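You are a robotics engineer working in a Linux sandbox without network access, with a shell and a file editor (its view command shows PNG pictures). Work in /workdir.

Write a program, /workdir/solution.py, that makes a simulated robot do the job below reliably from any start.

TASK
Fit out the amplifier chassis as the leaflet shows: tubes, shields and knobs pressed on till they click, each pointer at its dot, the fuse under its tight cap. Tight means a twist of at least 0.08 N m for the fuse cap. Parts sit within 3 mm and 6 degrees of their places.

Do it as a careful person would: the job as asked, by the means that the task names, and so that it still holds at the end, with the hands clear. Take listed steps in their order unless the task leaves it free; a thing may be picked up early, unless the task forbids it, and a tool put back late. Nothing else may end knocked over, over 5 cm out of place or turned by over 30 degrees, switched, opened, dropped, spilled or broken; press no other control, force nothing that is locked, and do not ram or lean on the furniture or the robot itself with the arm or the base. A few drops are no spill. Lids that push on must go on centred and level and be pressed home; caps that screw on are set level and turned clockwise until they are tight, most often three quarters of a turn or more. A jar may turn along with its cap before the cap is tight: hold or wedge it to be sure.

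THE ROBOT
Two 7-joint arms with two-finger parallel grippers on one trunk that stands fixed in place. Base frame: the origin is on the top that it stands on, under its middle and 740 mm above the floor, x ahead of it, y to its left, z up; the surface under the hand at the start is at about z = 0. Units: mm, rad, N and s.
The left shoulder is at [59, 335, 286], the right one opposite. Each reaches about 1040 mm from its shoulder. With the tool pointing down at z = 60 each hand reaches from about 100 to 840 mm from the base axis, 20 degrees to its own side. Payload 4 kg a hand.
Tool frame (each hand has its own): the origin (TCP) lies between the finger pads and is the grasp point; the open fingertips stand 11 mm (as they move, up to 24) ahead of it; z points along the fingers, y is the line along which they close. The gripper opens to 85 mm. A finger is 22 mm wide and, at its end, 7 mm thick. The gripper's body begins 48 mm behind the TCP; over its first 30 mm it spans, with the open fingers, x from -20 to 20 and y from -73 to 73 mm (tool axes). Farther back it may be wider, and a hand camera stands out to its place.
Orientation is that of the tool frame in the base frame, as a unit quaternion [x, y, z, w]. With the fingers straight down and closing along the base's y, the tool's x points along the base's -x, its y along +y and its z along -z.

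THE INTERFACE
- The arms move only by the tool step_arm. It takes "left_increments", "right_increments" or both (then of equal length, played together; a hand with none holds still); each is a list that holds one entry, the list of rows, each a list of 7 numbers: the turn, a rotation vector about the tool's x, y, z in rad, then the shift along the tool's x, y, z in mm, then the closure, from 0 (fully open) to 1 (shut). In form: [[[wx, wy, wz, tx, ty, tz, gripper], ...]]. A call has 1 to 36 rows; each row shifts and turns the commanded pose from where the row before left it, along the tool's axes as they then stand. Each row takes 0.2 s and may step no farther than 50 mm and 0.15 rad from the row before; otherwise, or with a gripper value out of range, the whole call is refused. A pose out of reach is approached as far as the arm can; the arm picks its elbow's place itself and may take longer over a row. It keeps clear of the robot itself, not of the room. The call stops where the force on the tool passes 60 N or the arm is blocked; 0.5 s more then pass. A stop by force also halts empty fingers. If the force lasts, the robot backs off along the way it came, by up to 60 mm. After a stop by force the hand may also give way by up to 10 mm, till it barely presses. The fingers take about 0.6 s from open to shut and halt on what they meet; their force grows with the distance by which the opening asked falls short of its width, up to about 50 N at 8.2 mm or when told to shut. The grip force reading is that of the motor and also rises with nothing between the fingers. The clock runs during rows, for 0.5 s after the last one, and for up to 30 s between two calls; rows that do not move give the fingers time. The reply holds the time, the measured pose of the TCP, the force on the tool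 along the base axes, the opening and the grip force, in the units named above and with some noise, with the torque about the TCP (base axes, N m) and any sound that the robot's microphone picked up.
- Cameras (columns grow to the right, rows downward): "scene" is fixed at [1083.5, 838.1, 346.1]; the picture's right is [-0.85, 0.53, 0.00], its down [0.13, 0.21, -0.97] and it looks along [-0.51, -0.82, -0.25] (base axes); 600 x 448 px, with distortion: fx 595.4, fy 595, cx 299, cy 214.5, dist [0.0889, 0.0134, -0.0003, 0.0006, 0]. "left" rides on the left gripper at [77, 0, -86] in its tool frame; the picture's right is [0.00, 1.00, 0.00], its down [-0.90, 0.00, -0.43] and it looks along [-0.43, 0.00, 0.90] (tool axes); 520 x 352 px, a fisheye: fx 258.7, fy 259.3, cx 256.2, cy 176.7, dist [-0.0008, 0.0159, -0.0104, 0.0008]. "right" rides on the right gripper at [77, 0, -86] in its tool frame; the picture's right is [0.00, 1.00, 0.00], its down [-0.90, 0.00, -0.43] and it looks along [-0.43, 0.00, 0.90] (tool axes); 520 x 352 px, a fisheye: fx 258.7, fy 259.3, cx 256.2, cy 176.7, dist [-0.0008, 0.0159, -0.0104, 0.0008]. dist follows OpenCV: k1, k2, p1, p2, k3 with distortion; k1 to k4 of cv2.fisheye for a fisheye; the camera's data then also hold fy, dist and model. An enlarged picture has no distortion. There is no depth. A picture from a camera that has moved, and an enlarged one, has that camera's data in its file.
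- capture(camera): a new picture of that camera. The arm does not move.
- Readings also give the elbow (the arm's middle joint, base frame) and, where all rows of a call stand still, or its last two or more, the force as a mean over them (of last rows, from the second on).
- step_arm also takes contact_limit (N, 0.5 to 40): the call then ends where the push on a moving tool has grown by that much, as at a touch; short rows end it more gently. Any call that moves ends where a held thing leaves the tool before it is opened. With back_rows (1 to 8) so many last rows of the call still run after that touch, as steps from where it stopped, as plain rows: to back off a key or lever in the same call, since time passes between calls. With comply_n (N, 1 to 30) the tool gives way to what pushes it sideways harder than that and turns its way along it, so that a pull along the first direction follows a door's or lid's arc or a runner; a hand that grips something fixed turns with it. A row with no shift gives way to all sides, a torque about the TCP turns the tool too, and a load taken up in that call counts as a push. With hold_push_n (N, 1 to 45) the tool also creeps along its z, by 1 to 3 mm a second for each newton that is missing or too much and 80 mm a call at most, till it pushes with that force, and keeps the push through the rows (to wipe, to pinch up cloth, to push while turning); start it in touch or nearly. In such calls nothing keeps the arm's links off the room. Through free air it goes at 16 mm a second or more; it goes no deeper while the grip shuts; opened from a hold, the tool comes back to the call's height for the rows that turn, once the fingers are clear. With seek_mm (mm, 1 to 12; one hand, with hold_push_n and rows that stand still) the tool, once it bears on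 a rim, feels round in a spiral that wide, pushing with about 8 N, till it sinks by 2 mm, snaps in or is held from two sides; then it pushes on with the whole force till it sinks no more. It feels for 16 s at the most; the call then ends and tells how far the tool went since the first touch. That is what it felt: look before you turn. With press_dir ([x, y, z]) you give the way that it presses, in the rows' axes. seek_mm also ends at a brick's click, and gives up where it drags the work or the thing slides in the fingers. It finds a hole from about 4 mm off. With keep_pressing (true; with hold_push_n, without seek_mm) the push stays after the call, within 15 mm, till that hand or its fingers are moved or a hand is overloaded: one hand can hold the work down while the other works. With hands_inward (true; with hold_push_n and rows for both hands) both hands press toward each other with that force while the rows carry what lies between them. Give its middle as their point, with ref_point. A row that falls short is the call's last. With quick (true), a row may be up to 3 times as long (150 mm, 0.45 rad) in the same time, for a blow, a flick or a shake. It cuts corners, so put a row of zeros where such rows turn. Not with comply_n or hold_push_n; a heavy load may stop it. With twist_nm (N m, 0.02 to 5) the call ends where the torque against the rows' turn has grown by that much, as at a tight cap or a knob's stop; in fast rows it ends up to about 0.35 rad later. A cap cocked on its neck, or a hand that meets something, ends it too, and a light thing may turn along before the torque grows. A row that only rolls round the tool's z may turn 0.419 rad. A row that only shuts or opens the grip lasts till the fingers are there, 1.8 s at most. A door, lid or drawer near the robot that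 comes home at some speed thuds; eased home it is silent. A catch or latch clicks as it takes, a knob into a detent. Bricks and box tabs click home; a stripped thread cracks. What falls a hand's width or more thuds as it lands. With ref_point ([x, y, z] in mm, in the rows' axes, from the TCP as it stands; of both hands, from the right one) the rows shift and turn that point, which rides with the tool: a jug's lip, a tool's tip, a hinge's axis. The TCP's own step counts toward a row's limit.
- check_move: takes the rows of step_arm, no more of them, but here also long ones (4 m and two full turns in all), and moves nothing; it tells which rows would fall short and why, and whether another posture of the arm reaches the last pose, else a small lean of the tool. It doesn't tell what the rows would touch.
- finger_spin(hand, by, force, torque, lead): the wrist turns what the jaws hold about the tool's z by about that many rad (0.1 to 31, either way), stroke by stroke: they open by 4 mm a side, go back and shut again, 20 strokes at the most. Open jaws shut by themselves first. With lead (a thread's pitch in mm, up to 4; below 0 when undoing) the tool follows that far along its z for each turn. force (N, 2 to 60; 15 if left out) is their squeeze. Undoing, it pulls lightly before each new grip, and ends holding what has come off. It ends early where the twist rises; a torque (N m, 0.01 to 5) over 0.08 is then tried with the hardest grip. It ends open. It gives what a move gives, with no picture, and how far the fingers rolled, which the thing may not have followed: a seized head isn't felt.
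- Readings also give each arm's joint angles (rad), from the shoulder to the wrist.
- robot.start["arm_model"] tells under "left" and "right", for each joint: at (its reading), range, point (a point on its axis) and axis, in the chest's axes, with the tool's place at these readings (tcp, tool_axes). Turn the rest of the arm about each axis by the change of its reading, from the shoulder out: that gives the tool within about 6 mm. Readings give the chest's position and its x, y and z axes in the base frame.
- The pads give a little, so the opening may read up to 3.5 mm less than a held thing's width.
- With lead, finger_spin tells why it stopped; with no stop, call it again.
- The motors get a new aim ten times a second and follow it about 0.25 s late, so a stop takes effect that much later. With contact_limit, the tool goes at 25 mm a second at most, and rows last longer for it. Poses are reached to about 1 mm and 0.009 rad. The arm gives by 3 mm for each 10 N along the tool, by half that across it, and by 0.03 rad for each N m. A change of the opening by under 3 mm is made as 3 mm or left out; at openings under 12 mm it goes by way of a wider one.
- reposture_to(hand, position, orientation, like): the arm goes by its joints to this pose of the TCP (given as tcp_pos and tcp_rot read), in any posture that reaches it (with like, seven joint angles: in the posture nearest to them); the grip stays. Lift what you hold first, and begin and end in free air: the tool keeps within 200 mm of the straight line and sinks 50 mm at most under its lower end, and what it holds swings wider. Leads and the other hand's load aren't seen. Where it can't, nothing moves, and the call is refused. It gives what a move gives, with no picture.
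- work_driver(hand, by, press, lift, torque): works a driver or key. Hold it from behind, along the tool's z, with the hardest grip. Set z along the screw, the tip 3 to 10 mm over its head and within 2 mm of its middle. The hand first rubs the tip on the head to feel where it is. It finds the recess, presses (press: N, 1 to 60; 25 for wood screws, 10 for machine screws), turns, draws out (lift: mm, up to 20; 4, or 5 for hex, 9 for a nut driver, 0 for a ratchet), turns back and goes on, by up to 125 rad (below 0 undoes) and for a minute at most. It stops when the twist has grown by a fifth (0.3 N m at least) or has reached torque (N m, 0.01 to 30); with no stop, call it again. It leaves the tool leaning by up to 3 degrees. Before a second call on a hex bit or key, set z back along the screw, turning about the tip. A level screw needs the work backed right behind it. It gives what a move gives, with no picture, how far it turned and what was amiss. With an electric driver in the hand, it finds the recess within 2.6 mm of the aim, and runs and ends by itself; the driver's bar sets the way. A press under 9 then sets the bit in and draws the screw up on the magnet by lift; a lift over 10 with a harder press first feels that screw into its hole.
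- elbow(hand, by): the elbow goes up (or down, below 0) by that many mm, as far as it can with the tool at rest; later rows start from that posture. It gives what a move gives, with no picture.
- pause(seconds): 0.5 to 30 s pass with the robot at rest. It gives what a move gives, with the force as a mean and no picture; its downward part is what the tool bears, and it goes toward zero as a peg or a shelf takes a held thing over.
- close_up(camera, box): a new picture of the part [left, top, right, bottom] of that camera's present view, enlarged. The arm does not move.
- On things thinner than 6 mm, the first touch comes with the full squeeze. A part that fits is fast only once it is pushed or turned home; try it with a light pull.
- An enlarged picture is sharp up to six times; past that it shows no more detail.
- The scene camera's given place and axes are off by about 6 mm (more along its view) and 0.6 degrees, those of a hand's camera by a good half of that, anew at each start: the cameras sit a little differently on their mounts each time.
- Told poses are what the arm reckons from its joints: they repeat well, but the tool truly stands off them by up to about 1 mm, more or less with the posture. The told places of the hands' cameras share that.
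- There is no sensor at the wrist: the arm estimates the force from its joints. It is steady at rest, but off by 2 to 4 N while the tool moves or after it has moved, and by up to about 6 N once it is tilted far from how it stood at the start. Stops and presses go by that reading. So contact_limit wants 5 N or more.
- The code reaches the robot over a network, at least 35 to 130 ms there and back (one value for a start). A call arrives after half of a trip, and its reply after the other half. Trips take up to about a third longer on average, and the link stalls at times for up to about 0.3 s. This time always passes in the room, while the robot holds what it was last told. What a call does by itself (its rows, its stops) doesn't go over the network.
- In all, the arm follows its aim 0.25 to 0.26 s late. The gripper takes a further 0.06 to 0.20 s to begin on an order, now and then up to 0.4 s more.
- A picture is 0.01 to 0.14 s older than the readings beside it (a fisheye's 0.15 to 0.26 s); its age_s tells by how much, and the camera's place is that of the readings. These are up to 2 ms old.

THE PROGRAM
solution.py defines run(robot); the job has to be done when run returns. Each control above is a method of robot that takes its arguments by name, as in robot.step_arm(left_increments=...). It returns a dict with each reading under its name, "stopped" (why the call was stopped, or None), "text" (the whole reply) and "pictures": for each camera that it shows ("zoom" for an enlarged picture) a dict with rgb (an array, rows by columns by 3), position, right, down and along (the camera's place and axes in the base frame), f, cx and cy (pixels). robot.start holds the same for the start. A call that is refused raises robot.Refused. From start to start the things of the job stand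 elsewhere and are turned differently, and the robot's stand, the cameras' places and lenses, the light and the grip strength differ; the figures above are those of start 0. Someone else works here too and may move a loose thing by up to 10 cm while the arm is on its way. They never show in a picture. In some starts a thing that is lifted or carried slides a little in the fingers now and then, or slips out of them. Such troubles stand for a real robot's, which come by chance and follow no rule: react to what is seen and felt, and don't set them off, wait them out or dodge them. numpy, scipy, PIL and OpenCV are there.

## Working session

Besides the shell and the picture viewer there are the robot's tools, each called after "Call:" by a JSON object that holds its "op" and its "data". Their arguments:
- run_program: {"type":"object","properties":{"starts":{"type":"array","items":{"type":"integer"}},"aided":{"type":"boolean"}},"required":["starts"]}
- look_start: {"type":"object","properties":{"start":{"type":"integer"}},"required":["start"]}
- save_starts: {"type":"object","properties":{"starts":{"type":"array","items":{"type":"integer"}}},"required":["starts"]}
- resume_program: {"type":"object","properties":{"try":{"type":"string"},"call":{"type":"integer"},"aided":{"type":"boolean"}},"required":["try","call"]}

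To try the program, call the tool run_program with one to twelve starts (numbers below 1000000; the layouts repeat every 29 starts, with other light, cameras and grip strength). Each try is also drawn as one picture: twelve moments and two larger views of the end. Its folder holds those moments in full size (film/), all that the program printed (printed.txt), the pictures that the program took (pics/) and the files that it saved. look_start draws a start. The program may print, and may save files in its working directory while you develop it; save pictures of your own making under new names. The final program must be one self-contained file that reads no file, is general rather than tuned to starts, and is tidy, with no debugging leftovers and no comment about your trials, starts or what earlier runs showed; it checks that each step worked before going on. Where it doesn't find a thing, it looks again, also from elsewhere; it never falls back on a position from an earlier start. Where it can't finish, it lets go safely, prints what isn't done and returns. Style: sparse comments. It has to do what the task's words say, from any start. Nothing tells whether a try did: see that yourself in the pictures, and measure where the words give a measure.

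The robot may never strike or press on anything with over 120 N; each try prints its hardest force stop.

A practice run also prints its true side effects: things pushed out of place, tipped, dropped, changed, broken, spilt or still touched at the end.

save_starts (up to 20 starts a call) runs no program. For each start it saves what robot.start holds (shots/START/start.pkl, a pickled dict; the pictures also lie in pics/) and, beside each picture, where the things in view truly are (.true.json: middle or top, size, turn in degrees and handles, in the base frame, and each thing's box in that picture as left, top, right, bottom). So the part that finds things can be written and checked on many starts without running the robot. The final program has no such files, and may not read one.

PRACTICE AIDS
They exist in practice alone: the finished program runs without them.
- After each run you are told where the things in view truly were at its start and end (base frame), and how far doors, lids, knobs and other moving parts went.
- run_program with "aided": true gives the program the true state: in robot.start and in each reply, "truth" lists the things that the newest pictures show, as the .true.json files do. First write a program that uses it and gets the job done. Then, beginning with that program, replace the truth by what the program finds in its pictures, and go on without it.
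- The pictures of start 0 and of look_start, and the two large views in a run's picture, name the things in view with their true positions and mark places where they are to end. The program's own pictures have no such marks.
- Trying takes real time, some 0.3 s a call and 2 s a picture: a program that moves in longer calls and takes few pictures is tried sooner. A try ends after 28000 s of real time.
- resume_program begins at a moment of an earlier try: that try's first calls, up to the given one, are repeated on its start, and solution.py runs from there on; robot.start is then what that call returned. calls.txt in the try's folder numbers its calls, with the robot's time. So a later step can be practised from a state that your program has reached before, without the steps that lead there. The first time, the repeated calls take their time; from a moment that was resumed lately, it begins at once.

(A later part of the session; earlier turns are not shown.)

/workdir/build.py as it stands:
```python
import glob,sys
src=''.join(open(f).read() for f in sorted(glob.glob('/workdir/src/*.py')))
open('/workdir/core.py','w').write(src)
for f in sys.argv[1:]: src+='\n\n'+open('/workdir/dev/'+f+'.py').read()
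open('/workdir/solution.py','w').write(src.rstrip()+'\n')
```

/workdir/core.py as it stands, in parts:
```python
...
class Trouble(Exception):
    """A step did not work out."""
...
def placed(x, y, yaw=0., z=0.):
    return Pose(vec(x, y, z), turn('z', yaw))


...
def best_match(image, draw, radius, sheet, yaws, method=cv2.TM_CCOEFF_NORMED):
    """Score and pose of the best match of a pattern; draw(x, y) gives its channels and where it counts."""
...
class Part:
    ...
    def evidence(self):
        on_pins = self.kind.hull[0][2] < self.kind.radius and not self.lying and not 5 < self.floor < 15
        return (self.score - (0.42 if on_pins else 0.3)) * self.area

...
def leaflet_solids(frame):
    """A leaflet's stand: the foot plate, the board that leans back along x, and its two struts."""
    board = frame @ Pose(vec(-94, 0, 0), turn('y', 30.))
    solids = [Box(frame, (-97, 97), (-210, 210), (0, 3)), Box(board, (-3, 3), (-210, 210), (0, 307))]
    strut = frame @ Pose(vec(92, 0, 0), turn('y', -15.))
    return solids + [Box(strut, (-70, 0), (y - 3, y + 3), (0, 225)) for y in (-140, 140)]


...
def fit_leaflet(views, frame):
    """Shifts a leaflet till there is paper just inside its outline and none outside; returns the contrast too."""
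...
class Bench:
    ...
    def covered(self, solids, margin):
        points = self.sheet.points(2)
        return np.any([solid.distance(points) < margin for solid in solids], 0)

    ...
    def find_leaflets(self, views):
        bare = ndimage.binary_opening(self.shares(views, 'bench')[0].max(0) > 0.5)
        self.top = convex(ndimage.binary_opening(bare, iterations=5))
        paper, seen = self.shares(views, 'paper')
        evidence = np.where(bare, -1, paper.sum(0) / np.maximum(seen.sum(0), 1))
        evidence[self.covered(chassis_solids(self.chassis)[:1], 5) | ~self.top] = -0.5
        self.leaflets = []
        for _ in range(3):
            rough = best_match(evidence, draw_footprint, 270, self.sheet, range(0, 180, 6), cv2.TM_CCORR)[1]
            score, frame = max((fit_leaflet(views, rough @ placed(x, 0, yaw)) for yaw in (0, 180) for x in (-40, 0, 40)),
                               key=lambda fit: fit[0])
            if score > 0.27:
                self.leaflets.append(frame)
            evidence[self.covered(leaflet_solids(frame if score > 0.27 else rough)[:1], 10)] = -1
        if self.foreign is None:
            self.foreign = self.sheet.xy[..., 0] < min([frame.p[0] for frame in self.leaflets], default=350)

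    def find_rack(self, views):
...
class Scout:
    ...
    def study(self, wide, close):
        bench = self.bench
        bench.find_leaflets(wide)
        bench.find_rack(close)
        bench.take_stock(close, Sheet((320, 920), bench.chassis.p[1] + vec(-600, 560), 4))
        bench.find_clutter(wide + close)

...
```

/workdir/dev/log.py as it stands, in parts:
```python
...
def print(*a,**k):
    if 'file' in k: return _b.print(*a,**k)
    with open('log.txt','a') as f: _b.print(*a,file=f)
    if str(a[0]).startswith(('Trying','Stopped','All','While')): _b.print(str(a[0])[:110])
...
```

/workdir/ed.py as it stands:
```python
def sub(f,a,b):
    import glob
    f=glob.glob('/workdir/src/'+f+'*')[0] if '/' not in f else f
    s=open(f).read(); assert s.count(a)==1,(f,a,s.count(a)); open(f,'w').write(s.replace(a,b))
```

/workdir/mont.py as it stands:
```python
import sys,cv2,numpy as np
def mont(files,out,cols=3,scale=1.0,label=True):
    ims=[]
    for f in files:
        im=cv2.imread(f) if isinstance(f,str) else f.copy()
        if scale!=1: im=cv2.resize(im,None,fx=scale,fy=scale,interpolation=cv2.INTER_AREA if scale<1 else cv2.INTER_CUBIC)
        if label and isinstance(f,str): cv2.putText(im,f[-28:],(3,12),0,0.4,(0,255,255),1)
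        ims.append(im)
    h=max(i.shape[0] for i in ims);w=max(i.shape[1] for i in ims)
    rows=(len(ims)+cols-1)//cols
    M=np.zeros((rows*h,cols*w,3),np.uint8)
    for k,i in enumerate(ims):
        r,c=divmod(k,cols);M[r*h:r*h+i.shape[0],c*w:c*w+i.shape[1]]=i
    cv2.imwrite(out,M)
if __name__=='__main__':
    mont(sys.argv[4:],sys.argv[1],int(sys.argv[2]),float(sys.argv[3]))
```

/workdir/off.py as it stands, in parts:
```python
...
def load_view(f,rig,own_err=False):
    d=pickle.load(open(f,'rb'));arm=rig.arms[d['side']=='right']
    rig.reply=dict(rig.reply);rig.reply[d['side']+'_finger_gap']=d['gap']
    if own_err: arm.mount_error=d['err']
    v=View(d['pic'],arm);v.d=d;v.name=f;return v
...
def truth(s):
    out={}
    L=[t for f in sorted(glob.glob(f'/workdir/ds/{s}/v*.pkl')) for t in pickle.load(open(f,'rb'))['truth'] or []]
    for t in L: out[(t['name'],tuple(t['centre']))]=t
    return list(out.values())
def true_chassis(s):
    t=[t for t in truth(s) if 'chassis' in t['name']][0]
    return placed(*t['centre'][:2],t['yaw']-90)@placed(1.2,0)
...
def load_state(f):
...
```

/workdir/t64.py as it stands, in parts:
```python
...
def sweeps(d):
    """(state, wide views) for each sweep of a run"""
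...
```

```bash
cd /workdir && cat src/45_parts.py; cat t64.py; cat off.py
```

```text
# ---------------------------------------------------------------- the loose parts
# A part's frame: origin under its foot, z along its axis, x along the pointer.


@dataclass(frozen=True, eq=False)
class Kind:
    name: str
    count: int
    hull: tuple
    skin: tuple
    waist: tuple
    droop: float = 0.

    @property
    def length(self):
        return self.hull[-1][1]

    @property
    def radius(self):
        return max(r for _, _, r in self.hull)

    @property
    def short(self):
        return self.length < 30

    @property
    def colour(self):
        return self.skin[-1][2]

    def middle_height(self, tilt):
        return self.radius - 0.3 * self.droop if tilt == 90 else self.length / 2

    @cache
    def probes(self, pitch):
        """Points over the opaque skin, the same just clear of the hull, normals scaled by area, and colours."""
        probes = []
        for (z0, r0, _), (z1, r1, colour) in zip(self.skin, self.skin[1:]):
            rings = int(np.hypot(z1 - z0, r1 - r0) / pitch + 1) if colour else 0
            for a in (np.arange(rings) + 0.5) / max(rings, 1):
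                r, z = r0 + a * (r1 - r0), z0 + a * (z1 - z0)
                count = max(int(2 * np.pi * r / pitch + 1), 6)
                hull = max(radius for low, high, radius in self.hull if low <= z <= high)
                for way in toward((np.arange(count) + a * rings / 2) * 360 / count):
                    normal = ((z1 - z0) * way - (r1 - r0) * UP) * 2 * np.pi * r / (rings * count)
                    beside = z * UP + (r if z0 == z1 else hull) * way + 3.5 * unit(normal)
                    probes.append((z * UP + r * way, beside, normal, colour))
        return [np.array(column) for column in zip(*probes)]


def octal(name, count, length, base):
    return Kind(name, count, ((0, 10, 10), (10, 32, 16.5), (32, length - 9, 15), (length - 9, length, 11)),
                ((0, 0, None), (0, 9, 'metal'), (10, 9, 'metal'), (10, 16.5, base), (32, 16.5, base), (32, 9, base), (41, 9, None),
                 (length - 17, 9, 'black'), (length - 10, 13, None), (length - 1, 8, 'metal'), (length - 1, 0, 'metal')),
                (35, length - 9, 30), 2.)


def knob(colour, count):
    return Kind(f'{colour} knob', count, ((0, 4, 14), (4, 19, 12)),
                ((0, 3.2, None), (0, 14, colour), (3.5, 14, colour), (4, 11.7, colour), (19, 11, colour), (19, 0, colour)),
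                (6, 19, 23), 6.)


RECTIFIER, POWER = octal('rectifier tube', 1, 76, 'brown'), octal('power tube', 2, 88, 'black')
PREAMP = Kind('preamp tube', 3, ((0, 7, 6.5), (7, 48, 11), (48, 55, 8)),
              ((0, 0, None), (0, 6, 'metal'), (6, 6, 'metal'), (13, 6.5, None), (39, 6.5, 'black'), (41.5, 9.5, None),
               (51, 6.5, 'metal'), (51, 0, 'metal')), (8, 48, 22))
SHIELD = Kind('tube shield', 3, ((0, 63, 15),),
              ((0, 12, None), (0, 15, 'blue'), (9, 15, 'blue'), (9, 13.5, 'blue'), (60, 13.5, 'blue'), (63, 11, 'blue'), (63, 6, 'blue')),
              (0, 62, 30))
FUSE = Kind('fuse', 1, ((0, 32, 3.2),), ((0, 3, None), (32, 3, 'metal'), (32, 0, 'metal')), (0, 32, 6))
CAP = Kind('fuse cap', 1, ((0, 24, 13),), ((0, 7.5, None), (0, 13, 'black'), (24, 13, 'black'), (24, 0, 'black')), (0, 24, 26))
KNOBS = RED, BLACK, CREAM = knob('red', 1), knob('black', 2), knob('cream', 1)


def agreement(views, kind, poses, pitch, solids=None):
    """How much more its colours show inside the part's outline than outside, at each pose; and its area.

    With solids, the poses lie close together and what is hidden at the first is left out.
    """
    points, beside, normals, colours = kind.probes(pitch)
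    sums, whole = np.zeros((2, 2, len(poses.p))), 0
    for view in views:
        eyes = poses.inverse().apply(view.eye.p[None])
        facing = (unit(eyes - points) * unit(normals)).sum(-1)
        whole = np.maximum(whole, np.maximum(facing, 0) @ norm(normals))
        for total, spots, weights in zip(sums, (points, beside), (facing, 1 - 3 * np.abs(facing))):
            used = weights.max(0) > 0
            if solids is not None:
                used &= view.shows(poses[0].apply(spots), solids)
            if used.any():
                weights = np.maximum(weights[:, used], 0) * norm(normals[used])
                pixels = view.project(poses.apply(spots[used]))
                like = np.zeros(weights.shape)
                for colour in set(colours[used]):
                    like[:, colours[used] == colour] = sample(view.likeness[colour], pixels[:, colours[used] == colour])
                weights *= sample(view.free, pixels)
                total += [(weights * like).sum(1), weights.sum(1)]
    inside, outside = sums[:, 0] / (sums[:, 1] + 10)
    return (inside - outside) * np.minimum(sums[0, 1] / (0.7 * whole), 1), whole


def resting(kind, spots, tilt, floor=0.):
    """Poses of a part with its middle over the spots (x, y, yaw): upright, lying or upside down at tilt 0, 90, 180."""
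    R = turn('z', spots[:, 2]) @ turn('y', tilt + kind.droop * (tilt == 90))
    middles = np.c_[spots[:, :2], np.full(len(spots), floor + kind.middle_height(tilt))]
    return Pose(middles - kind.length / 2 * R[..., 2], R)


@dataclass(eq=False)
class Part:
    kind: Kind
    pose: Pose
    score: float = 0.
    area: float = 0.
    certainty: float = 0.

    @property
    def tilt(self):
        return 90 - 90 * round(self.pose.z[2])

    @property
    def lying(self):
        return self.tilt == 90

    @property
    def middle(self):
        return self.pose.at(0, 0, self.kind.length / 2)

    @property
    def spot(self):
        return vec(*self.middle[:2], heading(self.pose.z))

    @property
    def floor(self):
        return self.middle[2] - self.kind.middle_height(self.tilt)

    @property
    def evidence(self):
        on_pins = self.kind.hull[0][2] < self.kind.radius and not self.lying and not 5 < self.floor < 15
        return (self.score - (0.42 if on_pins else 0.3)) * self.area

    @property
    def solids(self):
        return [Rod(self.pose, r, (z0, z1)) for z0, z1, r in self.kind.hull]

    @property
    def balls(self):
        count = int(self.kind.length / self.kind.radius) + 1
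        heights = np.linspace(0.7 * self.kind.radius, self.kind.length - 0.7 * self.kind.radius, count)
        return self.pose.apply(heights[:, None] * UP), np.full(count, float(self.kind.radius))

    def overlaps(self, other):
        axis = self.pose.apply(np.linspace(5, self.kind.length - 5, 9)[:, None] * UP)
        return min(solid.distance(axis).min() for solid in other.solids) < 0.4 * self.kind.radius


def fit_part(views, kind, spot, tilt, solids, steps=(4, 2), floor=0.):
    """The part's best pose near the spot (x, y, yaw)."""
    for step in steps:
        moves = step * grid((0, -1, 1), (0, -1, 1), (0, -1.5, 1.5) if tilt == 90 else [0])
        for _ in range(4):
            poses = resting(kind, spot + moves, tilt, floor)
            scores, areas = agreement(views, kind, poses, 1 + 1.2 * step, solids)
            best = scores.argmax()
            spot = spot + moves[best]
            if best == 0 or scores[best] < 0.12:
                break
        if scores[best] < 0.15:
            break
    return Part(kind, poses[best], scores[best], areas[best])


def spot_parts(views, kind, tilt, seeds, floor):
    """Spots (x, y, yaw) among the seeds at which a view seems to show such a part."""
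    yaws = np.arange(0, 360 if tilt == 90 else 1, 15)
    spots = np.c_[np.repeat(seeds, len(yaws), 0), np.tile(yaws, len(seeds))]
    scores = np.concatenate([agreement(views, kind, resting(kind, some, tilt, floor), 10)[0]
                             for some in np.array_split(spots, len(spots) // 1000 + 1)])
    found = []
    while scores.max() > 0.17 and len(found) < 9:
        found.append(spots[scores.argmax()])
        scores[(norm(spots[:, :2] - found[-1][:2]) < 20) & (np.abs(wrap(spots[:, 2] - found[-1][2], 180)) < 40)] = 0
    return found


def edge_field(image, faint):
    """At each pixel, the doubled direction of its edge as a vector that is 1 long where the edge is clear."""
    dx, dy = np.gradient(cv2.GaussianBlur(image.astype(np.float32), (0, 0), 0.8).reshape(*image.shape[:2], -1), axis=(0, 1))
    field = np.stack([(dx * dx - dy * dy).sum(-1), 2 * (dx * dy).sum(-1)], -1)
    return field / ((dx * dx + dy * dy).sum(-1, keepdims=True) + faint ** 2)


def traced(views, kind, point, tilt, floor):
    """A short part near the point, placed and scored by how well the edges in the views follow its outline."""
    level, yaws = floor + kind.middle_height(tilt), np.arange(0, 360 if tilt == 90 else 1, 6.)
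    poses = resting(kind, np.c_[np.tile(point[:2], (len(yaws), 1)), yaws], tilt, floor)
    rings = poses.apply(np.concatenate([z * UP + r * toward(np.arange(0, 360, 10.)) for z, r, _ in kind.skin]))
    sheet, matches = Sheet(*(point[:2, None] + vec(-34, 34.1)), 0.5), np.zeros((len(yaws), 33, 33))
    for view in views:
        eye, points = view.eye.p, sheet.points(level)
        field = edge_field(view.pick(view.colours, points) * [1, 3, 1.5], 0.022) * view.pick(view.free, points)[..., None]
        flat = eye + (rings - eye) * (level - eye[2]) / (rings[..., 2:] - eye[2]) - point
        for match, pose, ring in zip(matches, poses, (32 * (flat[..., 1::-1] + 26)).astype(np.int32)):
            mask = np.zeros((105, 105), np.uint8)
            for first in range(0, len(ring) - 36, 36):
                cv2.fillConvexPoly(mask, cv2.convexHull(ring[first:first + 72]), 255, cv2.LINE_AA, 4)
            if unit(pose.p - eye) @ pose.z > 0.3:
                cv2.fillConvexPoly(mask, ring[:36], 0, cv2.LINE_AA, 4)
            outline = edge_field(mask, 90)
            fit = cv2.matchTemplate(field, outline, cv2.TM_CCORR) / norm(outline).sum()
            match += (fit + cv2.dilate(fit, np.ones((3, 3)))) / (2 * len(views))
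    best, *cell = np.unravel_index(matches.argmax(), matches.shape)
    return Part(kind, poses[best] + 0.5 * vec(cell[0] - 16, cell[1] - 16, 0), matches.max() - 0.15, 600.)


def pointer(views, part):
    """The contrast and the heading of the stripe on a part's top."""
    angles, contrast, count = np.arange(0, 360, 4), 0, 0
    points = part.middle + part.kind.length / 2 * UP + toward(angles)[:, None] * np.arange(3., 9.)[:, None]
    for view in views:
        if view.shows(points).all():
            light = view.pick(view.colours[..., 0], points).mean(1)
            contrast, count = contrast + light - np.median(light), count + 1
    contrast = ndimage.gaussian_filter1d((-1 if part.kind is CREAM else 1) * (contrast + 0. * angles), 2, mode='wrap')
    return contrast.max() / max(count, 1), angles[contrast.argmax()]


def pointer_turn(views, knob):
    """By how much the stripe on a knob runs off the way that its pose says; 0 if no view shows it clearly."""
    rs, xs, turns = np.arange(3, 7.6, 0.25), np.arange(-3.5, 3.51, 0.1), []
    points = knob.pose.apply(grid(rs, xs, [knob.kind.length])).reshape(len(rs), len(xs), 3)
    for view in views:
        light = view.pick(view.colours[..., 0], points) * (-1 if knob.kind is CREAM else 1)
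        light -= np.percentile(light, 30, 1)[:, None]
        weights = np.maximum(light - 0.4 * light.max(1)[:, None], 1e-9)
        middles = weights @ xs / weights.sum(1)
        line = np.polyfit(rs, middles, 1)
        if light.max(1).min() > 0.15 and np.std(middles - np.polyval(line, rs)) < 0.1:
            turns.append(np.degrees(np.arctan(line[0])))
    return np.mean(turns) if turns else 0.


def strip(view, part, zs, xs):
    """Points over a part's outline: along its axis, and across it as the view sees it."""
    across = unit(np.cross(part.pose.z, view.eye.p - part.middle))
    return part.pose.apply(zs[:, None] * UP)[:, None] + xs[:, None] * across


def shield_rightness(view, part):
    """How much wider a lying shield looks at its foot than at its top."""
    zs = vec(3, 5, 7, 56, 58, 60)
    points = strip(view, part, zs, np.arange(-17.5, 17.6, 0.5))
    return view.pick(view.likeness['blue'], points).sum(1) @ np.sign(30 - zs) / 240


def preamp_rightness(view, part):
    """How well a lying preamp tube shows its outline this way round, with striped pins at its foot."""
    zs, xs = np.arange(-12, 66.1, 0.5), np.arange(-12, 12.1, 0.5)
    points, slant = strip(view, part, zs, xs), abs(unit(view.eye.p - part.middle) @ part.pose.z)
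    rings = [(z, 5.8, 0.7) for z in range(8)] + [(z, 6, 1) for z in range(15, 38)] + [(13, 9.5, 1), (39, 9.5, 1)] \
        + [(z, 9.7 - 0.32 * (z - 42), 1) for z in range(42, 51)]
    outline = np.max([cover * (np.hypot((zs[16:-16, None] - z) / (0.6 + slant * r), xs / r) < 1) for z, r, cover in rings], 0)
    match = cv2.matchTemplate(view.pick(view.likeness['metal'], points), outline.astype(np.float32), cv2.TM_CCOEFF_NORMED)
    pins = view.pick(view.colours[..., 0], points[match.argmax() + 10:][:9]).mean(0)
    stripes = np.median(np.abs(pins - ndimage.gaussian_filter1d(pins, 1.5))[np.abs(xs) <= 6])
    return match.max() + 0.04 * np.log(stripes + 0.004)


def power_rightness(view, part):
    """How much a lying power tube stands out from the ground where its opaque base should be."""
    points = strip(view, part, np.arange(15., 28, 2), vec(-20.5, -13.5, 13.5, 20.5))
    colours = view.pick(view.colours, points) * [1, 4, 1.5]
    return norm(colours[:, ::3] - colours[:, 1:3]).mean()


def refine(views, part, solids):
    """Sets a part's pose as finely as close views allow."""
    rightness = part.lying and {SHIELD: shield_rightness, PREAMP: preamp_rightness, POWER: power_rightness}.get(part.kind)
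    steps = (0.,) if part.kind.short and part.tilt else (2, 1, 0.5)
    fits = [fit_part(views, part.kind, part.spot + [0, 0, flip], part.tilt, solids, steps, part.floor)
            for flip in (0, 180)[:1 + part.lying]]
    if rightness:
        zs, xs = np.arange(-10., part.kind.length + 11), part.kind.radius * vec(-1.2, 0, 1.2)
        whole = [view for view in views if view.shows(strip(view, part, zs, xs)).all()]
        part.certainty += sum(rightness(view, fits[0]) - rightness(view, fits[1]) for view in whole)
    part.pose, part.certainty = fits[-int(part.certainty < 0)].pose, abs(part.certainty)
    if part.kind in KNOBS and not part.tilt:
        part.pose = placed(*part.pose.p[:2], pointer(views, part)[1], part.pose.p[2])
        part.pose = part.pose @ placed(0, 0, pointer_turn(views, part))


def octal_kind(views, pose, solids):
    """Tells the two large tubes apart by the colour of the base."""
    ways = toward(np.arange(0, 360, 10.))
    points = pose.apply(np.concatenate([16.2 * ways + z * UP for z in (20, 26, 32)]))
    normals, brown, total = np.tile(ways @ pose.R.T, (3, 1)), 0, 0
    for view in views:
        weights = np.maximum((unit(view.eye.p - points) * normals).sum(1) - 0.05, 0) * view.shows(points, solids)
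        brown, total = brown + weights @ view.pick(view.likeness['brown'], points), total + weights.sum()
    return RECTIFIER if brown > 0.3 * total else POWER
from off import *
import sys
def sweeps(d):
    """(state, wide views) for each sweep of a run"""
    S=sorted(glob.glob(d+'/s[0-9]*.pkl'));out=[];cur=[]
    for f in sorted(glob.glob(d+'/v*.pkl')):
        try: dd=pickle.load(open(f,'rb'))
        except Exception: continue
        if dd['tag']=='sweep' and dd['pic'].get('model')=='fisheye':
            cur.append(f)
            if len(cur)==11: out.append(cur);cur=[]
    return S[0],out
if __name__=='__main__':
  import core
  ims=[]
  for d,ks in (('runs/038_start305',(0,3,6)),('runs/032_start0',(0,3,5))):
    s,SW=sweeps(d)
    for k in ks:
        F=load_state(s);b=F.bench;V=[load_view(f,F.rig) for f in SW[k]];true=list(b.leaflets)
        ev=[];bm=core.best_match
        def spy(im,*a,**kw):
            ev.append(im.copy());r=bm(im,*a,**kw);ev.append(r[1]);return r
        core.best_match=spy;b.find_leaflets(V);core.best_match=bm
        print(d,k,'true',[round(fit_leaflet(V,f)[0],2) for f in true],'rough',[(*r.p[:2].round(),round(r.yaw)) for r in ev[1::2]],'found',[(*f.p[:2].round(),round(f.yaw)) for f in b.leaflets])
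        im=cv2.cvtColor(((ev[0]+1)*127).astype('u1'),cv2.COLOR_GRAY2BGR)
        for L,c in ((true,(0,255,0)),(ev[1::2],(0,0,255))):
            for f in L: cv2.polylines(im,[np.array(b.sheet.cell(f.apply(vec((-97,-210,0),(97,-210,0),(97,210,0),(-97,210,0))))).T[:,::-1].astype('i4').copy()],True,c)
        ims.append(im)
  mont(ims,'v/m.png',3,1.3)
import pickle,glob,json,numpy as np,cv2,types,os
from core import *
from mont import mont
np.set_printoptions(precision=2,suppress=True,linewidth=200)
class FakeRobot:
    class Refused(Exception): pass
    def __init__(s,start): s.start=start
def rig_of(s):
    return Rig(FakeRobot(pickle.load(open(f'/workdir/shots/{s%29}/start.pkl','rb'))))
def load_view(f,rig,own_err=False):
    d=pickle.load(open(f,'rb'));arm=rig.arms[d['side']=='right']
    rig.reply=dict(rig.reply);rig.reply[d['side']+'_finger_gap']=d['gap']
    if own_err: arm.mount_error=d['err']
    v=View(d['pic'],arm);v.d=d;v.name=f;return v
def views(s,rig=None):
    rig=rig or rig_of(s)
    return rig,[load_view(f,rig) for f in sorted(glob.glob(f'/workdir/ds/{s}/v*.pkl'))]
def truth(s):
    out={}
    L=[t for f in sorted(glob.glob(f'/workdir/ds/{s}/v*.pkl')) for t in pickle.load(open(f,'rb'))['truth'] or []]
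    for t in L: out[(t['name'],tuple(t['centre']))]=t
    return list(out.values())
def true_chassis(s):
    t=[t for t in truth(s) if 'chassis' in t['name']][0]
    return placed(*t['centre'][:2],t['yaw']-90)@placed(1.2,0)
def bgr(v): return np.ascontiguousarray(v.lens['rgb'][...,::-1]).copy()
def draw_pts(im,v,P,c=(0,255,0),k=1):
    for q in v.project(np.array(P,float).reshape(-1,3)):
        if np.isfinite(q).all() and np.abs(q).max()<3000: cv2.circle(im,tuple(int(x) for x in np.round((q+.5)*k-.5)),0,c,-1)
def draw_box(im,v,b,c=(0,255,0),k=1):
    C=b.corners()
    for i in range(8):
        for j in (1,2,4):
            if not i&j: draw_pts(im,v,np.linspace(C[i],C[i|j],40),c,k)
ERRS=pickle.load(open('/workdir/errs.pkl','rb')) if os.path.exists('/workdir/errs.pkl') else {}
def setup(s):
    rig,V=views(s);C=true_chassis(s)
    for a in rig.arms:
        a.mount_error=ERRS.get((s,a.side),np.zeros(6))
        mine=[v for v in V if v.arm is a]
        if mine: a.bench_colour=bench_colour(mine[0],C)
    return rig,V,C
KINDS={'rectifier tube':RECTIFIER,'power tube':POWER,'preamp tube':PREAMP,'tube shield':SHIELD,'cartridge fuse':FUSE,'fuse cap':CAP,'red pointer knob':RED,'black pointer knob':BLACK,'cream pointer knob':CREAM}
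def true_parts(s):
    out=[]
    for t in truth(s):
        k=KINDS.get(t['name'])
        if k: 
            c=np.array(t['centre'])
            if not any(o[0] is k and norm(o[1]-c)<8 for o in out): out.append((k,c,k.length>40 and c[2]<20,t))
    return out
def replay(d):
    s=int(d.rstrip('/').split('start')[-1]);rig=rig_of(s)
    V=[load_view(f,rig) for f in sorted(glob.glob(d+'/v*.pkl'))]
    for v in V:
        v.arm.mount=Pose(*v.d['mount'])
    C=true_chassis(s%29)
    for a in rig.arms:
        mine=[v for v in V if v.arm is a and v.d['tag']=='sweep']
        if mine:
            a.bench_colour=bench_colour(mine[0],C)
            later=[v for v in V if v.arm is a and v.d['err'].any()]
            if later: a.mount_error=later[0].d['err']
            else: calibrate(a,[v for v in V if v.arm is a and v.d['tag']=='calibrate'],C,chassis_solids(C)[1:5])
    S=[v for v in V if v.d['tag']=='sweep' and not v.d['err'].any()]
    return s,rig,V,C,[v for v in S if v.lens.get('model')=='fisheye'],[v for v in S if v.lens.get('model')!='fisheye']
KN={k.name:k for k in KINDS.values()}
def load_state(f):
    d=pickle.load(open(f,'rb'));s=int(f.split('start')[-1].split('/')[0]);rig=rig_of(s);F=Fitter(rig)
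    b=F.bench=Bench(Pose(*d['chassis']));b.sheet=Sheet((200,1000),d['origin'][1]+vec(0,1400-1e-3),4)
    b.rack=Pose(*d['rack']);b.leaflets=[Pose(*x) for x in d['leaflets']];b.top,b.bare,b.stand=d['top'],d['bare'],d['stand']
    b.clutter=[Clutter(b.sheet,d['away']<1)]
    b.loose,b.fitted=([Part(KN[n],Pose(*p),sc,a) for n,p,sc,a in d[k]] for k in('loose','fitted'))
    b.foreign=d.get('foreign',(b.sheet.xy[...,0]<380));b.fallen={KN[n] for n in d.get('fallen',[])}
    F.arms=[]
    for side,err,col,m in d['arms']:
        a=rig.arms[side=='right'];a.mount_error,a.bench_colour,a.mount=err,col,Pose(*m);F.arms.append(a)
    F.d=d;return F
def put(arm,tool,gap=85.):
    r=arm.rig.reply=dict(arm.rig.reply);q=arm.solve(tool)
    r[arm.side+'_tcp_pos']=tool.p;r[arm.side+'_tcp_rot']=Rotation.from_matrix(tool.R).as_quat();r[arm.side+'_joint angles']=q;r[arm.side+'_finger_gap']=gap;arm.aim=tool
def noted(v):
    n=v.d['note'];return n and Part(KN[n[0]],Pose(np.array(n[1]),np.array(n[2])))
def truth_near(v,p,r=10):
    n={'fuse':'cartridge fuse'}.get(p.kind.name,p.kind.name.replace(' knob',' pointer knob'))
    T=[t for t in v.d['truth'] or [] if t['name']==n and norm(np.array(t['centre'])-p.middle)<r];return T[0] if T else None
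```

```bash
cd /workdir && cat src/30_view.py | sed -n 1,219p | grep -n "def best_match" -A16; cat > t65.py <<'E'
from off import *
for s in range(29):
    T=[t for t in truth(s) if 'leaflet' in t['name']]
    C=true_chassis(s)
    print(s,C.p[:2].round(),[(t['name'][:12],np.round(t['centre'][:2]).tolist(),round(t['yaw'])) for t in T])
E
export OMP_NUM_THREADS=1 OPENBLAS_NUM_THREADS=1; python3 t65.py; ls runs | tr '\n' ' '; df -h /workdir | tail -1
```

```text
202:def best_match(image, draw, radius, sheet, yaws, method=cv2.TM_CCOEFF_NORMED):
203-    """Score and pose of the best match of a pattern; draw(x, y) gives its channels and where it counts."""
204-    steps = np.arange(-int(radius / sheet.pitch), int(radius / sheet.pitch) + 1) * sheet.pitch
205-    x, y = np.meshgrid(steps, steps, indexing='ij')
206-    border = len(steps) // 2
207-    image = cv2.copyMakeBorder(image.astype(np.float32), *[border] * 4, cv2.BORDER_REPLICATE)
208-    best = (-1, None)
209-    for yaw in yaws:
210-        c, s, _ = toward(yaw)
211-        pattern, mask = draw(c * x + s * y, c * y - s * x)
212-        score = cv2.matchTemplate(image, pattern.astype(np.float32), method, mask=mask.astype(np.uint8))
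213-        score[~(np.abs(score) <= 1)] = -1
214-        cell = np.unravel_index(score.argmax(), score.shape)
215-        if score[cell] > best[0]:
216-            best = (score[cell], placed(*sheet.xy[cell], yaw))
217-    return best
218-
0 [651.  20.] []
1 [635. 459.] []
2 [671.  44.] [('pickup leafl', [424.0, -480.0], -90)]
3 [576. 520.] [('amplifier le', [347.0, 570.0], 90)]
4 [701.  70.] []
5 [651.  20.] []
6 [647. 416.] [('amplifier le', [407.0, 370.0], 87), ('pickup leafl', [424.0, -80.0], -90)]
7 [746.  72.] [('pickup leafl', [474.0, -430.0], -90)]
8 [644. 419.] [('amplifier le', [396.0, 470.0], 90)]
9 [651. 356.] []
10 [617.  24.] []
11 [701.  70.] []
12 [698.  13.] [('pickup leafl', [424.0, -480.0], -90)]
13 [609. 413.] []
14 [701.  70.] []
15 [588. 476.] []
16 [714.  28.] []
17 [666.  83.] []
18 [649.  26.] []
19 [650. 368.] [('amplifier le', [398.0, 418.0], 90), ('pickup leafl', [424.0, -130.0], -90)]
20 [667.  73.] []
21 [690.   6.] []
22 [701.  70.] []
23 [754. 401.] []
24 [627.  11.] []
25 [679.  -0.] [('pickup leafl', [423.0, -480.0], -90)]
26 [668. 480.] [('amplifier le', [347.0, 520.0], 90)]
27 [638. 457.] [('amplifier le', [349.0, 550.0], 91), ('pickup leafl', [374.0, -30.0], -90)]
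28 [557. 520.] []
002_start1 004_start8 005_start0 006_start0 007_start0 008_start0 009_start0 010_start0 011_start0 011_start28 012_start0 012_start1 012_start10 012_start11 012_start2 012_start3 012_start4 012_start5 012_start6 012_start7 012_start8 012_start9 013_start12 013_start13 013_start14 013_start15 013_start16 013_start17 013_start18 013_start19 013_start20 014_start21 014_start22 014_start23 014_start24 014_start25 014_start26 014_start27 014_start28 015_start0 016_start0 017_start0 018_start0 019_start0 020_start0 021_start0 022_start0 022_start23 022_start28 023_start9 024_start9 025_start9 026_start9 027_start0 027_start1 027_start2 027_start3 028_start0 028_start1 028_start2 028_start3 028_start4 028_start5 029_start10 029_start11 029_start12 029_start3 029_start4 029_start6 029_start7 029_start8 030_start13 030_start14 030_start15 030_start16 030_start17 030_start18 030_start19 030_start20 031_start21 031_start22 031_start23 031_start24 031_start25 031_start26 031_start27 031_start28 032_start0 032_start19 032_start24 033_start33 033_start35 034_start23 034_start24 034_start25 034_start33 035_start33 036_start33 037_start1 037_start13 037_start2 037_start21 037_start27 037_start6 038_start294 038_start297 038_start305 038_start315 039_start294 040_start294 041_start294 042_start294 /dev/vda        252G  8.6G   73G  11% /
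```

```bash
cd /workdir && cat > t66.py <<'E'
from off import *
import time,core
from t64 import sweeps
for d in sorted(glob.glob('runs/029_*')+glob.glob('runs/03[0-28]_*')+glob.glob('runs/028_*')):
    S=sorted(glob.glob(d+'/s[0-9]*.pkl'))
    if not S: continue
    F=load_state(S[0]);print(d,F.bench.chassis.p[:2].round(),[(*f.p[:2].round().tolist(),round(f.yaw)) for f in F.bench.leaflets], len(glob.glob(d+'/v*.pkl')))
E
export OMP_NUM_THREADS=1 OPENBLAS_NUM_THREADS=1; python3 t66.py
```

```text
runs/028_start0 [651.  20.] [(421.0, -478.0, 0), (404.0, 80.0, 180)] 113
runs/028_start1 [637. 459.] [(374.0, -29.0, -1), (408.0, 497.0, -178)] 104
runs/028_start2 [672.  44.] [(424.0, -479.0, 0), (418.0, 62.0, -179)] 104
runs/028_start3 [578. 521.] [(373.0, 22.0, 0), (348.0, 571.0, -180)] 89
runs/028_start4 [702.  70.] [(471.0, -429.0, 0), (458.0, 13.0, 179)] 280
runs/028_start5 [652.  20.] [(422.0, -478.0, 0), (424.0, 49.0, 180)] 134
runs/029_start10 [618.  24.] [(422.0, -478.0, 0), (398.0, 71.0, 180)] 107
runs/029_start11 [702.  69.] [(472.0, -428.0, 0), (454.0, 108.0, 179)] 107
runs/029_start12 [699.  12.] [(422.0, -479.0, 0), (399.0, 81.0, -180)] 116
runs/029_start3 [578. 520.] [(373.0, 23.0, 0), (348.0, 572.0, 180)] 104
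runs/029_start4 [702.  70.] [(472.0, -429.0, -1), (459.0, 12.0, 180)] 103
runs/029_start6 [648. 417.] [(423.0, -78.0, 0), (408.0, 371.0, 176)] 140
runs/029_start7 [747.  72.] [(473.0, -429.0, 0), (450.0, 95.0, -179)] 114
runs/029_start8 [647. 419.] [(423.0, -78.0, -1), (399.0, 471.0, 180)] 102
runs/030_start13 [610. 414.] [(423.0, -79.0, 0), (398.0, 483.0, 179)] 110
runs/030_start14 [703.  69.] [(472.0, -429.0, 0), (449.0, 193.0, 180)] 116
runs/030_start15 [589. 476.] [(373.0, -29.0, 0), (362.0, 549.0, 178)] 76
runs/030_start16 [715.  28.] [(422.0, -480.0, 0), (399.0, 70.0, 180)] 162
runs/030_start17 [668.  84.] [(472.0, -429.0, 0), (449.0, 148.0, 180)] 130
runs/030_start18 [650.  26.] [(423.0, -479.0, 0), (401.0, 70.0, 178)] 104
runs/030_start19 [652. 368.] [(423.0, -131.0, 0), (401.0, 418.0, 180)] 92
runs/030_start20 [668.  72.] [(472.0, -429.0, 0), (454.0, 119.0, -180)] 107
runs/031_start21 [691.   6.] [(423.0, -478.0, 0), (409.0, 70.0, 180)] 87
runs/031_start22 [702.  70.] [(472.0, -429.0, 0), (447.0, 121.0, 180)] 82
runs/031_start23 [755. 400.] [(472.0, -79.0, 0), (458.0, 476.0, 178)] 310
runs/031_start24 [628.  10.] [(424.0, -479.0, 0), (408.0, 92.0, 179)] 340
runs/031_start25 [679.   0.] [(421.0, -479.0, 0), (396.0, 71.0, 180)] 48
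runs/031_start26 [669. 480.] [(374.0, -30.0, 0), (346.0, 521.0, 180)] 64
runs/031_start27 [639. 458.] [(372.0, -28.0, 0), (348.0, 553.0, -180)] 50
runs/031_start28 [556. 520.] [(373.0, 21.0, 0), (348.0, 572.0, -180)] 56
runs/032_start0 [651.  20.] [(421.0, -479.0, 0), (404.0, 81.0, 180)] 589
runs/032_start19 [652. 368.] [(424.0, -130.0, 0), (401.0, 418.0, 180)] 377
runs/032_start24 [628.  10.] [(424.0, -479.0, 0), (408.0, 92.0, 180)] 407
runs/038_start294 [702.  69.] [(472.0, -429.0, 0), (459.0, 11.0, 180)] 113
runs/038_start297 [747.  72.] [(472.0, -428.0, 0), (448.0, 97.0, -179)] 136
runs/038_start305 [588. 477.] [(373.0, -28.0, 0), (360.0, 550.0, 178)] 357
runs/038_start315 [679.   0.] [(422.0, -480.0, 0), (398.0, 71.0, 180)] 104
```

```bash
cd /workdir && rm -rf /tmp/src_042 && cp -r src /tmp/src_042 && cat > e1.py <<'E'
from ed import sub
sub('50','''        self.leaflets = []
        for _ in range(3):
            rough = best_match(evidence, draw_footprint, 270, self.sheet, range(0, 180, 6), cv2.TM_CCORR)[1]
            score, frame = max((fit_leaflet(views, rough @ placed(x, 0, yaw)) for yaw in (0, 180) for x in (-40, 0, 40)),
                               key=lambda fit: fit[0])
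            if score > 0.27:
                self.leaflets.append(frame)
            evidence[self.covered(leaflet_solids(frame if score > 0.27 else rough)[:1], 10)] = -1
        if self.foreign is None:
            self.foreign = self.sheet.xy[..., 0] < min([frame.p[0] for frame in self.leaflets], default=350)
''','''        for _ in range(3):
            roughs = [best_match(evidence, draw_footprint, 270, self.sheet, range(yaw - 42, yaw + 48, 6), cv2.TM_CCORR)[1]
                      for yaw in (0, 90)]
            score, frame = max((fit_leaflet(views, rough @ placed(x, 0, yaw))
                                for rough, x, yaw in itertools.product(roughs, (-40, 0, 40), (0, 180))), key=lambda fit: fit[0])
            if score > 0.27:
                self.leaflets.append(frame)
            evidence[self.covered([leaflet_solids(f)[0] for f in ([frame] if score > 0.27 else roughs)], 10)] = -1
        self.foreign = self.sheet.xy[..., 0] < min([frame.p[0] for frame in self.leaflets], default=350)
''')
E
python3 e1.py && python3 build.py hooks log && cat > t67.py <<'E'
from off import *
import time,core
from t64 import sweeps
for d in ('runs/038_start305','runs/032_start0','runs/032_start24','runs/032_start19','runs/031_start23'):
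    s,SW=sweeps(d)
    for k in range(len(SW))[:7]:
        F=load_state(s);b=F.bench;V=[load_view(f,F.rig) for f in SW[k]];true=list(b.leaflets);b.leaflets=[]
        t=time.time();b.find_leaflets(V)
        print(d,k,round(time.time()-t),'true',[(*f.p[:2].round().tolist(),round(f.yaw)) for f in true],'found',[(*f.p[:2].round().tolist(),round(f.yaw),round(float(fit_leaflet(V,f)[0]),2)) for f in b.leaflets],flush=True)
E
export OMP_NUM_THREADS=1 OPENBLAS_NUM_THREADS=1; timeout 550 python3 t67.py
```

```text
runs/038_start305 0 5 true [(373.0, -28.0, 0), (360.0, 550.0, 178)] found [(372.0, -29.0, 0, 0.54), (361.0, 550.0, 178, 0.55)]
runs/038_start305 1 5 true [(373.0, -28.0, 0), (360.0, 550.0, 178)] found [(373.0, -30.0, 0, 0.41), (362.0, 550.0, 177, 0.53)]
runs/038_start305 2 4 true [(373.0, -28.0, 0), (360.0, 550.0, 178)] found [(373.0, -29.0, 0, 0.43), (362.0, 550.0, 178, 0.51)]
runs/038_start305 3 4 true [(373.0, -28.0, 0), (360.0, 550.0, 178)] found [(373.0, -28.0, 0, 0.43), (361.0, 550.0, 177, 0.52)]
runs/038_start305 4 4 true [(373.0, -28.0, 0), (360.0, 550.0, 178)] found [(373.0, -29.0, 0, 0.44), (362.0, 550.0, 178, 0.5)]
runs/038_start305 5 4 true [(373.0, -28.0, 0), (360.0, 550.0, 178)] found [(374.0, -29.0, 0, 0.35), (361.0, 550.0, 177, 0.49)]
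runs/038_start305 6 4 true [(373.0, -28.0, 0), (360.0, 550.0, 178)] found [(372.0, -29.0, 0, 0.45), (361.0, 550.0, 177, 0.5), (245.0, 444.0, -93, 0.3)]
runs/032_start0 0 4 true [(421.0, -479.0, 0), (404.0, 81.0, 180)] found [(421.0, -479.0, 0, 0.54), (404.0, 81.0, 180, 0.55)]
runs/032_start0 1 4 true [(421.0, -479.0, 0), (404.0, 81.0, 180)] found [(421.0, -479.0, 0, 0.54), (405.0, 80.0, 180, 0.54)]
runs/032_start0 2 4 true [(421.0, -479.0, 0), (404.0, 81.0, 180)] found [(422.0, -479.0, 0, 0.53), (404.0, 80.0, 180, 0.53)]
runs/032_start0 3 4 true [(421.0, -479.0, 0), (404.0, 81.0, 180)] found [(421.0, -479.0, 0, 0.55), (404.0, 80.0, 180, 0.56)]
runs/032_start0 4 4 true [(421.0, -479.0, 0), (404.0, 81.0, 180)] found [(421.0, -479.0, 0, 0.55), (375.0, 71.0, -178, 0.53)]
runs/032_start0 5 4 true [(421.0, -479.0, 0), (404.0, 81.0, 180)] found [(422.0, -479.0, 0, 0.5), (374.0, 73.0, -177, 0.54)]
runs/032_start0 6 4 true [(421.0, -479.0, 0), (404.0, 81.0, 180)] found [(421.0, -479.0, 0, 0.55), (374.0, 71.0, -178, 0.57)]
runs/032_start24 0 4 true [(424.0, -479.0, 0), (408.0, 92.0, 180)] found [(424.0, -480.0, 0, 0.53), (408.0, 92.0, 180, 0.5)]
runs/032_start24 1 4 true [(424.0, -479.0, 0), (408.0, 92.0, 180)] found [(424.0, -480.0, 0, 0.53), (408.0, 91.0, 179, 0.48)]
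runs/032_start24 2 4 true [(424.0, -479.0, 0), (408.0, 92.0, 180)] found [(425.0, -480.0, 0, 0.52), (408.0, 91.0, 180, 0.51)]
runs/032_start24 3 4 true [(424.0, -479.0, 0), (408.0, 92.0, 180)] found [(425.0, -480.0, 1, 0.53), (408.0, 91.0, 179, 0.49)]
runs/032_start24 4 4 true [(424.0, -479.0, 0), (408.0, 92.0, 180)] found [(424.0, -480.0, 0, 0.55), (380.0, 95.0, 173, 0.51)]
runs/032_start24 5 4 true [(424.0, -479.0, 0), (408.0, 92.0, 180)] found [(425.0, -481.0, 0, 0.5), (379.0, 96.0, 173, 0.48)]
runs/032_start24 6 4 true [(424.0, -479.0, 0), (408.0, 92.0, 180)] found [(424.0, -480.0, 0, 0.49), (303.0, 94.0, 174, 0.43)]
runs/032_start19 0 4 true [(424.0, -130.0, 0), (401.0, 418.0, 180)] found [(423.0, -130.0, 0, 0.53), (401.0, 418.0, 180, 0.57)]
runs/032_start19 1 4 true [(424.0, -130.0, 0), (401.0, 418.0, 180)] found [(424.0, -131.0, 0, 0.46), (400.0, 418.0, 179, 0.57)]
runs/032_start19 2 4 true [(424.0, -130.0, 0), (401.0, 418.0, 180)] found [(424.0, -131.0, 0, 0.54), (401.0, 418.0, 180, 0.55)]
runs/032_start19 3 4 true [(424.0, -130.0, 0), (401.0, 418.0, 180)] found [(424.0, -131.0, 0, 0.45), (401.0, 418.0, 180, 0.57)]
runs/032_start19 4 4 true [(424.0, -130.0, 0), (401.0, 418.0, 180)] found [(424.0, -131.0, 0, 0.51), (401.0, 418.0, 180, 0.57)]
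runs/032_start19 5 4 true [(424.0, -130.0, 0), (401.0, 418.0, 180)] found [(425.0, -131.0, 0, 0.44), (400.0, 418.0, 180, 0.51)]
runs/032_start19 6 3 true [(424.0, -130.0, 0), (401.0, 418.0, 180)] found [(424.0, -131.0, 0, 0.45), (400.0, 418.0, 180, 0.58)]
runs/031_start23 0 4 true [(472.0, -79.0, 0), (458.0, 476.0, 178)] found [(472.0, -79.0, 0, 0.56), (458.0, 476.0, 178, 0.56)]
runs/031_start23 1 4 true [(472.0, -79.0, 0), (458.0, 476.0, 178)] found [(471.0, -79.0, 0, 0.55), (458.0, 476.0, 178, 0.55)]
runs/031_start23 2 4 true [(472.0, -79.0, 0), (458.0, 476.0, 178)] found [(472.0, -79.0, 0, 0.55), (458.0, 477.0, 178, 0.51)]
runs/031_start23 3 4 true [(472.0, -79.0, 0), (458.0, 476.0, 178)] found [(472.0, -80.0, 0, 0.48), (458.0, 477.0, 178, 0.6)]
runs/031_start23 4 4 true [(472.0, -79.0, 0), (458.0, 476.0, 178)] found [(471.0, -79.0, 0, 0.54), (458.0, 477.0, 178, 0.56)]
runs/031_start23 5 4 true [(472.0, -79.0, 0), (458.0, 476.0, 178)] found [(473.0, -80.0, 0, 0.51), (458.0, 477.0, 178, 0.57)]
runs/031_start23 6 4 true [(472.0, -79.0, 0), (458.0, 476.0, 178)] found [(473.0, -80.0, 0, 0.49), (458.0, 476.0, 178, 0.58)]
```

```bash
cd /workdir && cat > e2.py <<'E'
from ed import sub
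sub('50','''            if score > 0.27:
                self.leaflets.append(frame)
            evidence[self.covered([leaflet_solids(f)[0] for f in ([frame] if score > 0.27 else roughs)], 10)] = -1
        self.foreign = self.sheet.xy[..., 0] < min([frame.p[0] for frame in self.leaflets], default=350)
''','''            self.leaflets += [frame] * bool(score > 0.32)
            evidence[self.covered([leaflet_solids(f)[0] for f in ([frame] if score > 0.32 else roughs)], 10)] = -1
        if not self.leaflets:
            raise Trouble('the leaflet is not to be seen')
        self.foreign = self.sheet.xy[..., 0] < min(frame.p[0] for frame in self.leaflets)

    def refit_leaflets(self, views):
        fits = [fit_leaflet(views, frame) for frame in self.leaflets]
        self.leaflets = [new if score > 0.35 else old for old, (score, new) in zip(self.leaflets, fits)]
''')
sub('70','''        bench = self.bench
        bench.find_leaflets(wide)
''','''        bench = self.bench
        bench.refit_leaflets(wide)
''')
E
python3 e2.py && python3 build.py hooks log && grep -n "Trying\|Stopped\|plan\b" runs/038_start305/printed.txt | cut -c1-220 | head -80; ls runs/038_start305/s*.pkl | tr '\n' ' '
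```

```text
1:Trying again: the arm was held up on its way.
2:Trying again: no black knob could be taken.
3:Trying again: no black knob could be taken.
4:Trying again: no black knob could be taken.
5:Trying again: no black knob could be taken.
6:Trying again: no black knob could be taken.
7:Trying again: no black knob could be taken.
8:Trying again: no black knob could be taken.
9:Trying again: no black knob could be taken.
10:Trying again: no black knob could be taken.
11:Trying again: no black knob could be taken.
12:Trying again: no black knob could be taken.
13:Trying again: no black knob could be taken.
14:Trying again: a black knob is not where it was.
15:Trying again: no black knob could be taken.
16:Stopped: no black knob could be taken. Not done: black knob, cream knob.
runs/038_start305/s0068.pkl runs/038_start305/s0099.pkl runs/038_start305/s0129.pkl runs/038_start305/s0156.pkl runs/038_start305/s0184.pkl runs/038_start305/s0218.pkl runs/038_start305/s0243.pkl runs/038_start305/s0272.pkl runs/038_start305/s0305.pkl runs/038_start305/s0335.pkl runs/038_start305/s0359.pkl runs/038_start305/s0389.pkl runs/038_start305/s0415.pkl runs/038_start305/s0562.pkl runs/038_start305/s0593.pkl runs/038_start305/s0620.pkl runs/038_start305/s0648.pkl runs/038_start305/s0697.pkl runs/038_start305/s0745.pkl runs/038_start305/s0794.pkl runs/038_start305/s0842.pkl runs/038_start305/s0891.pkl runs/038_start305/s0940.pkl runs/038_start305/s0988.pkl runs/038_start305/s1037.pkl runs/038_start305/s1085.pkl runs/038_start305/s1133.pkl runs/038_start305/s1182.pkl runs/038_start305/s1230.pkl runs/038_start305/s1254.pkl 
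```

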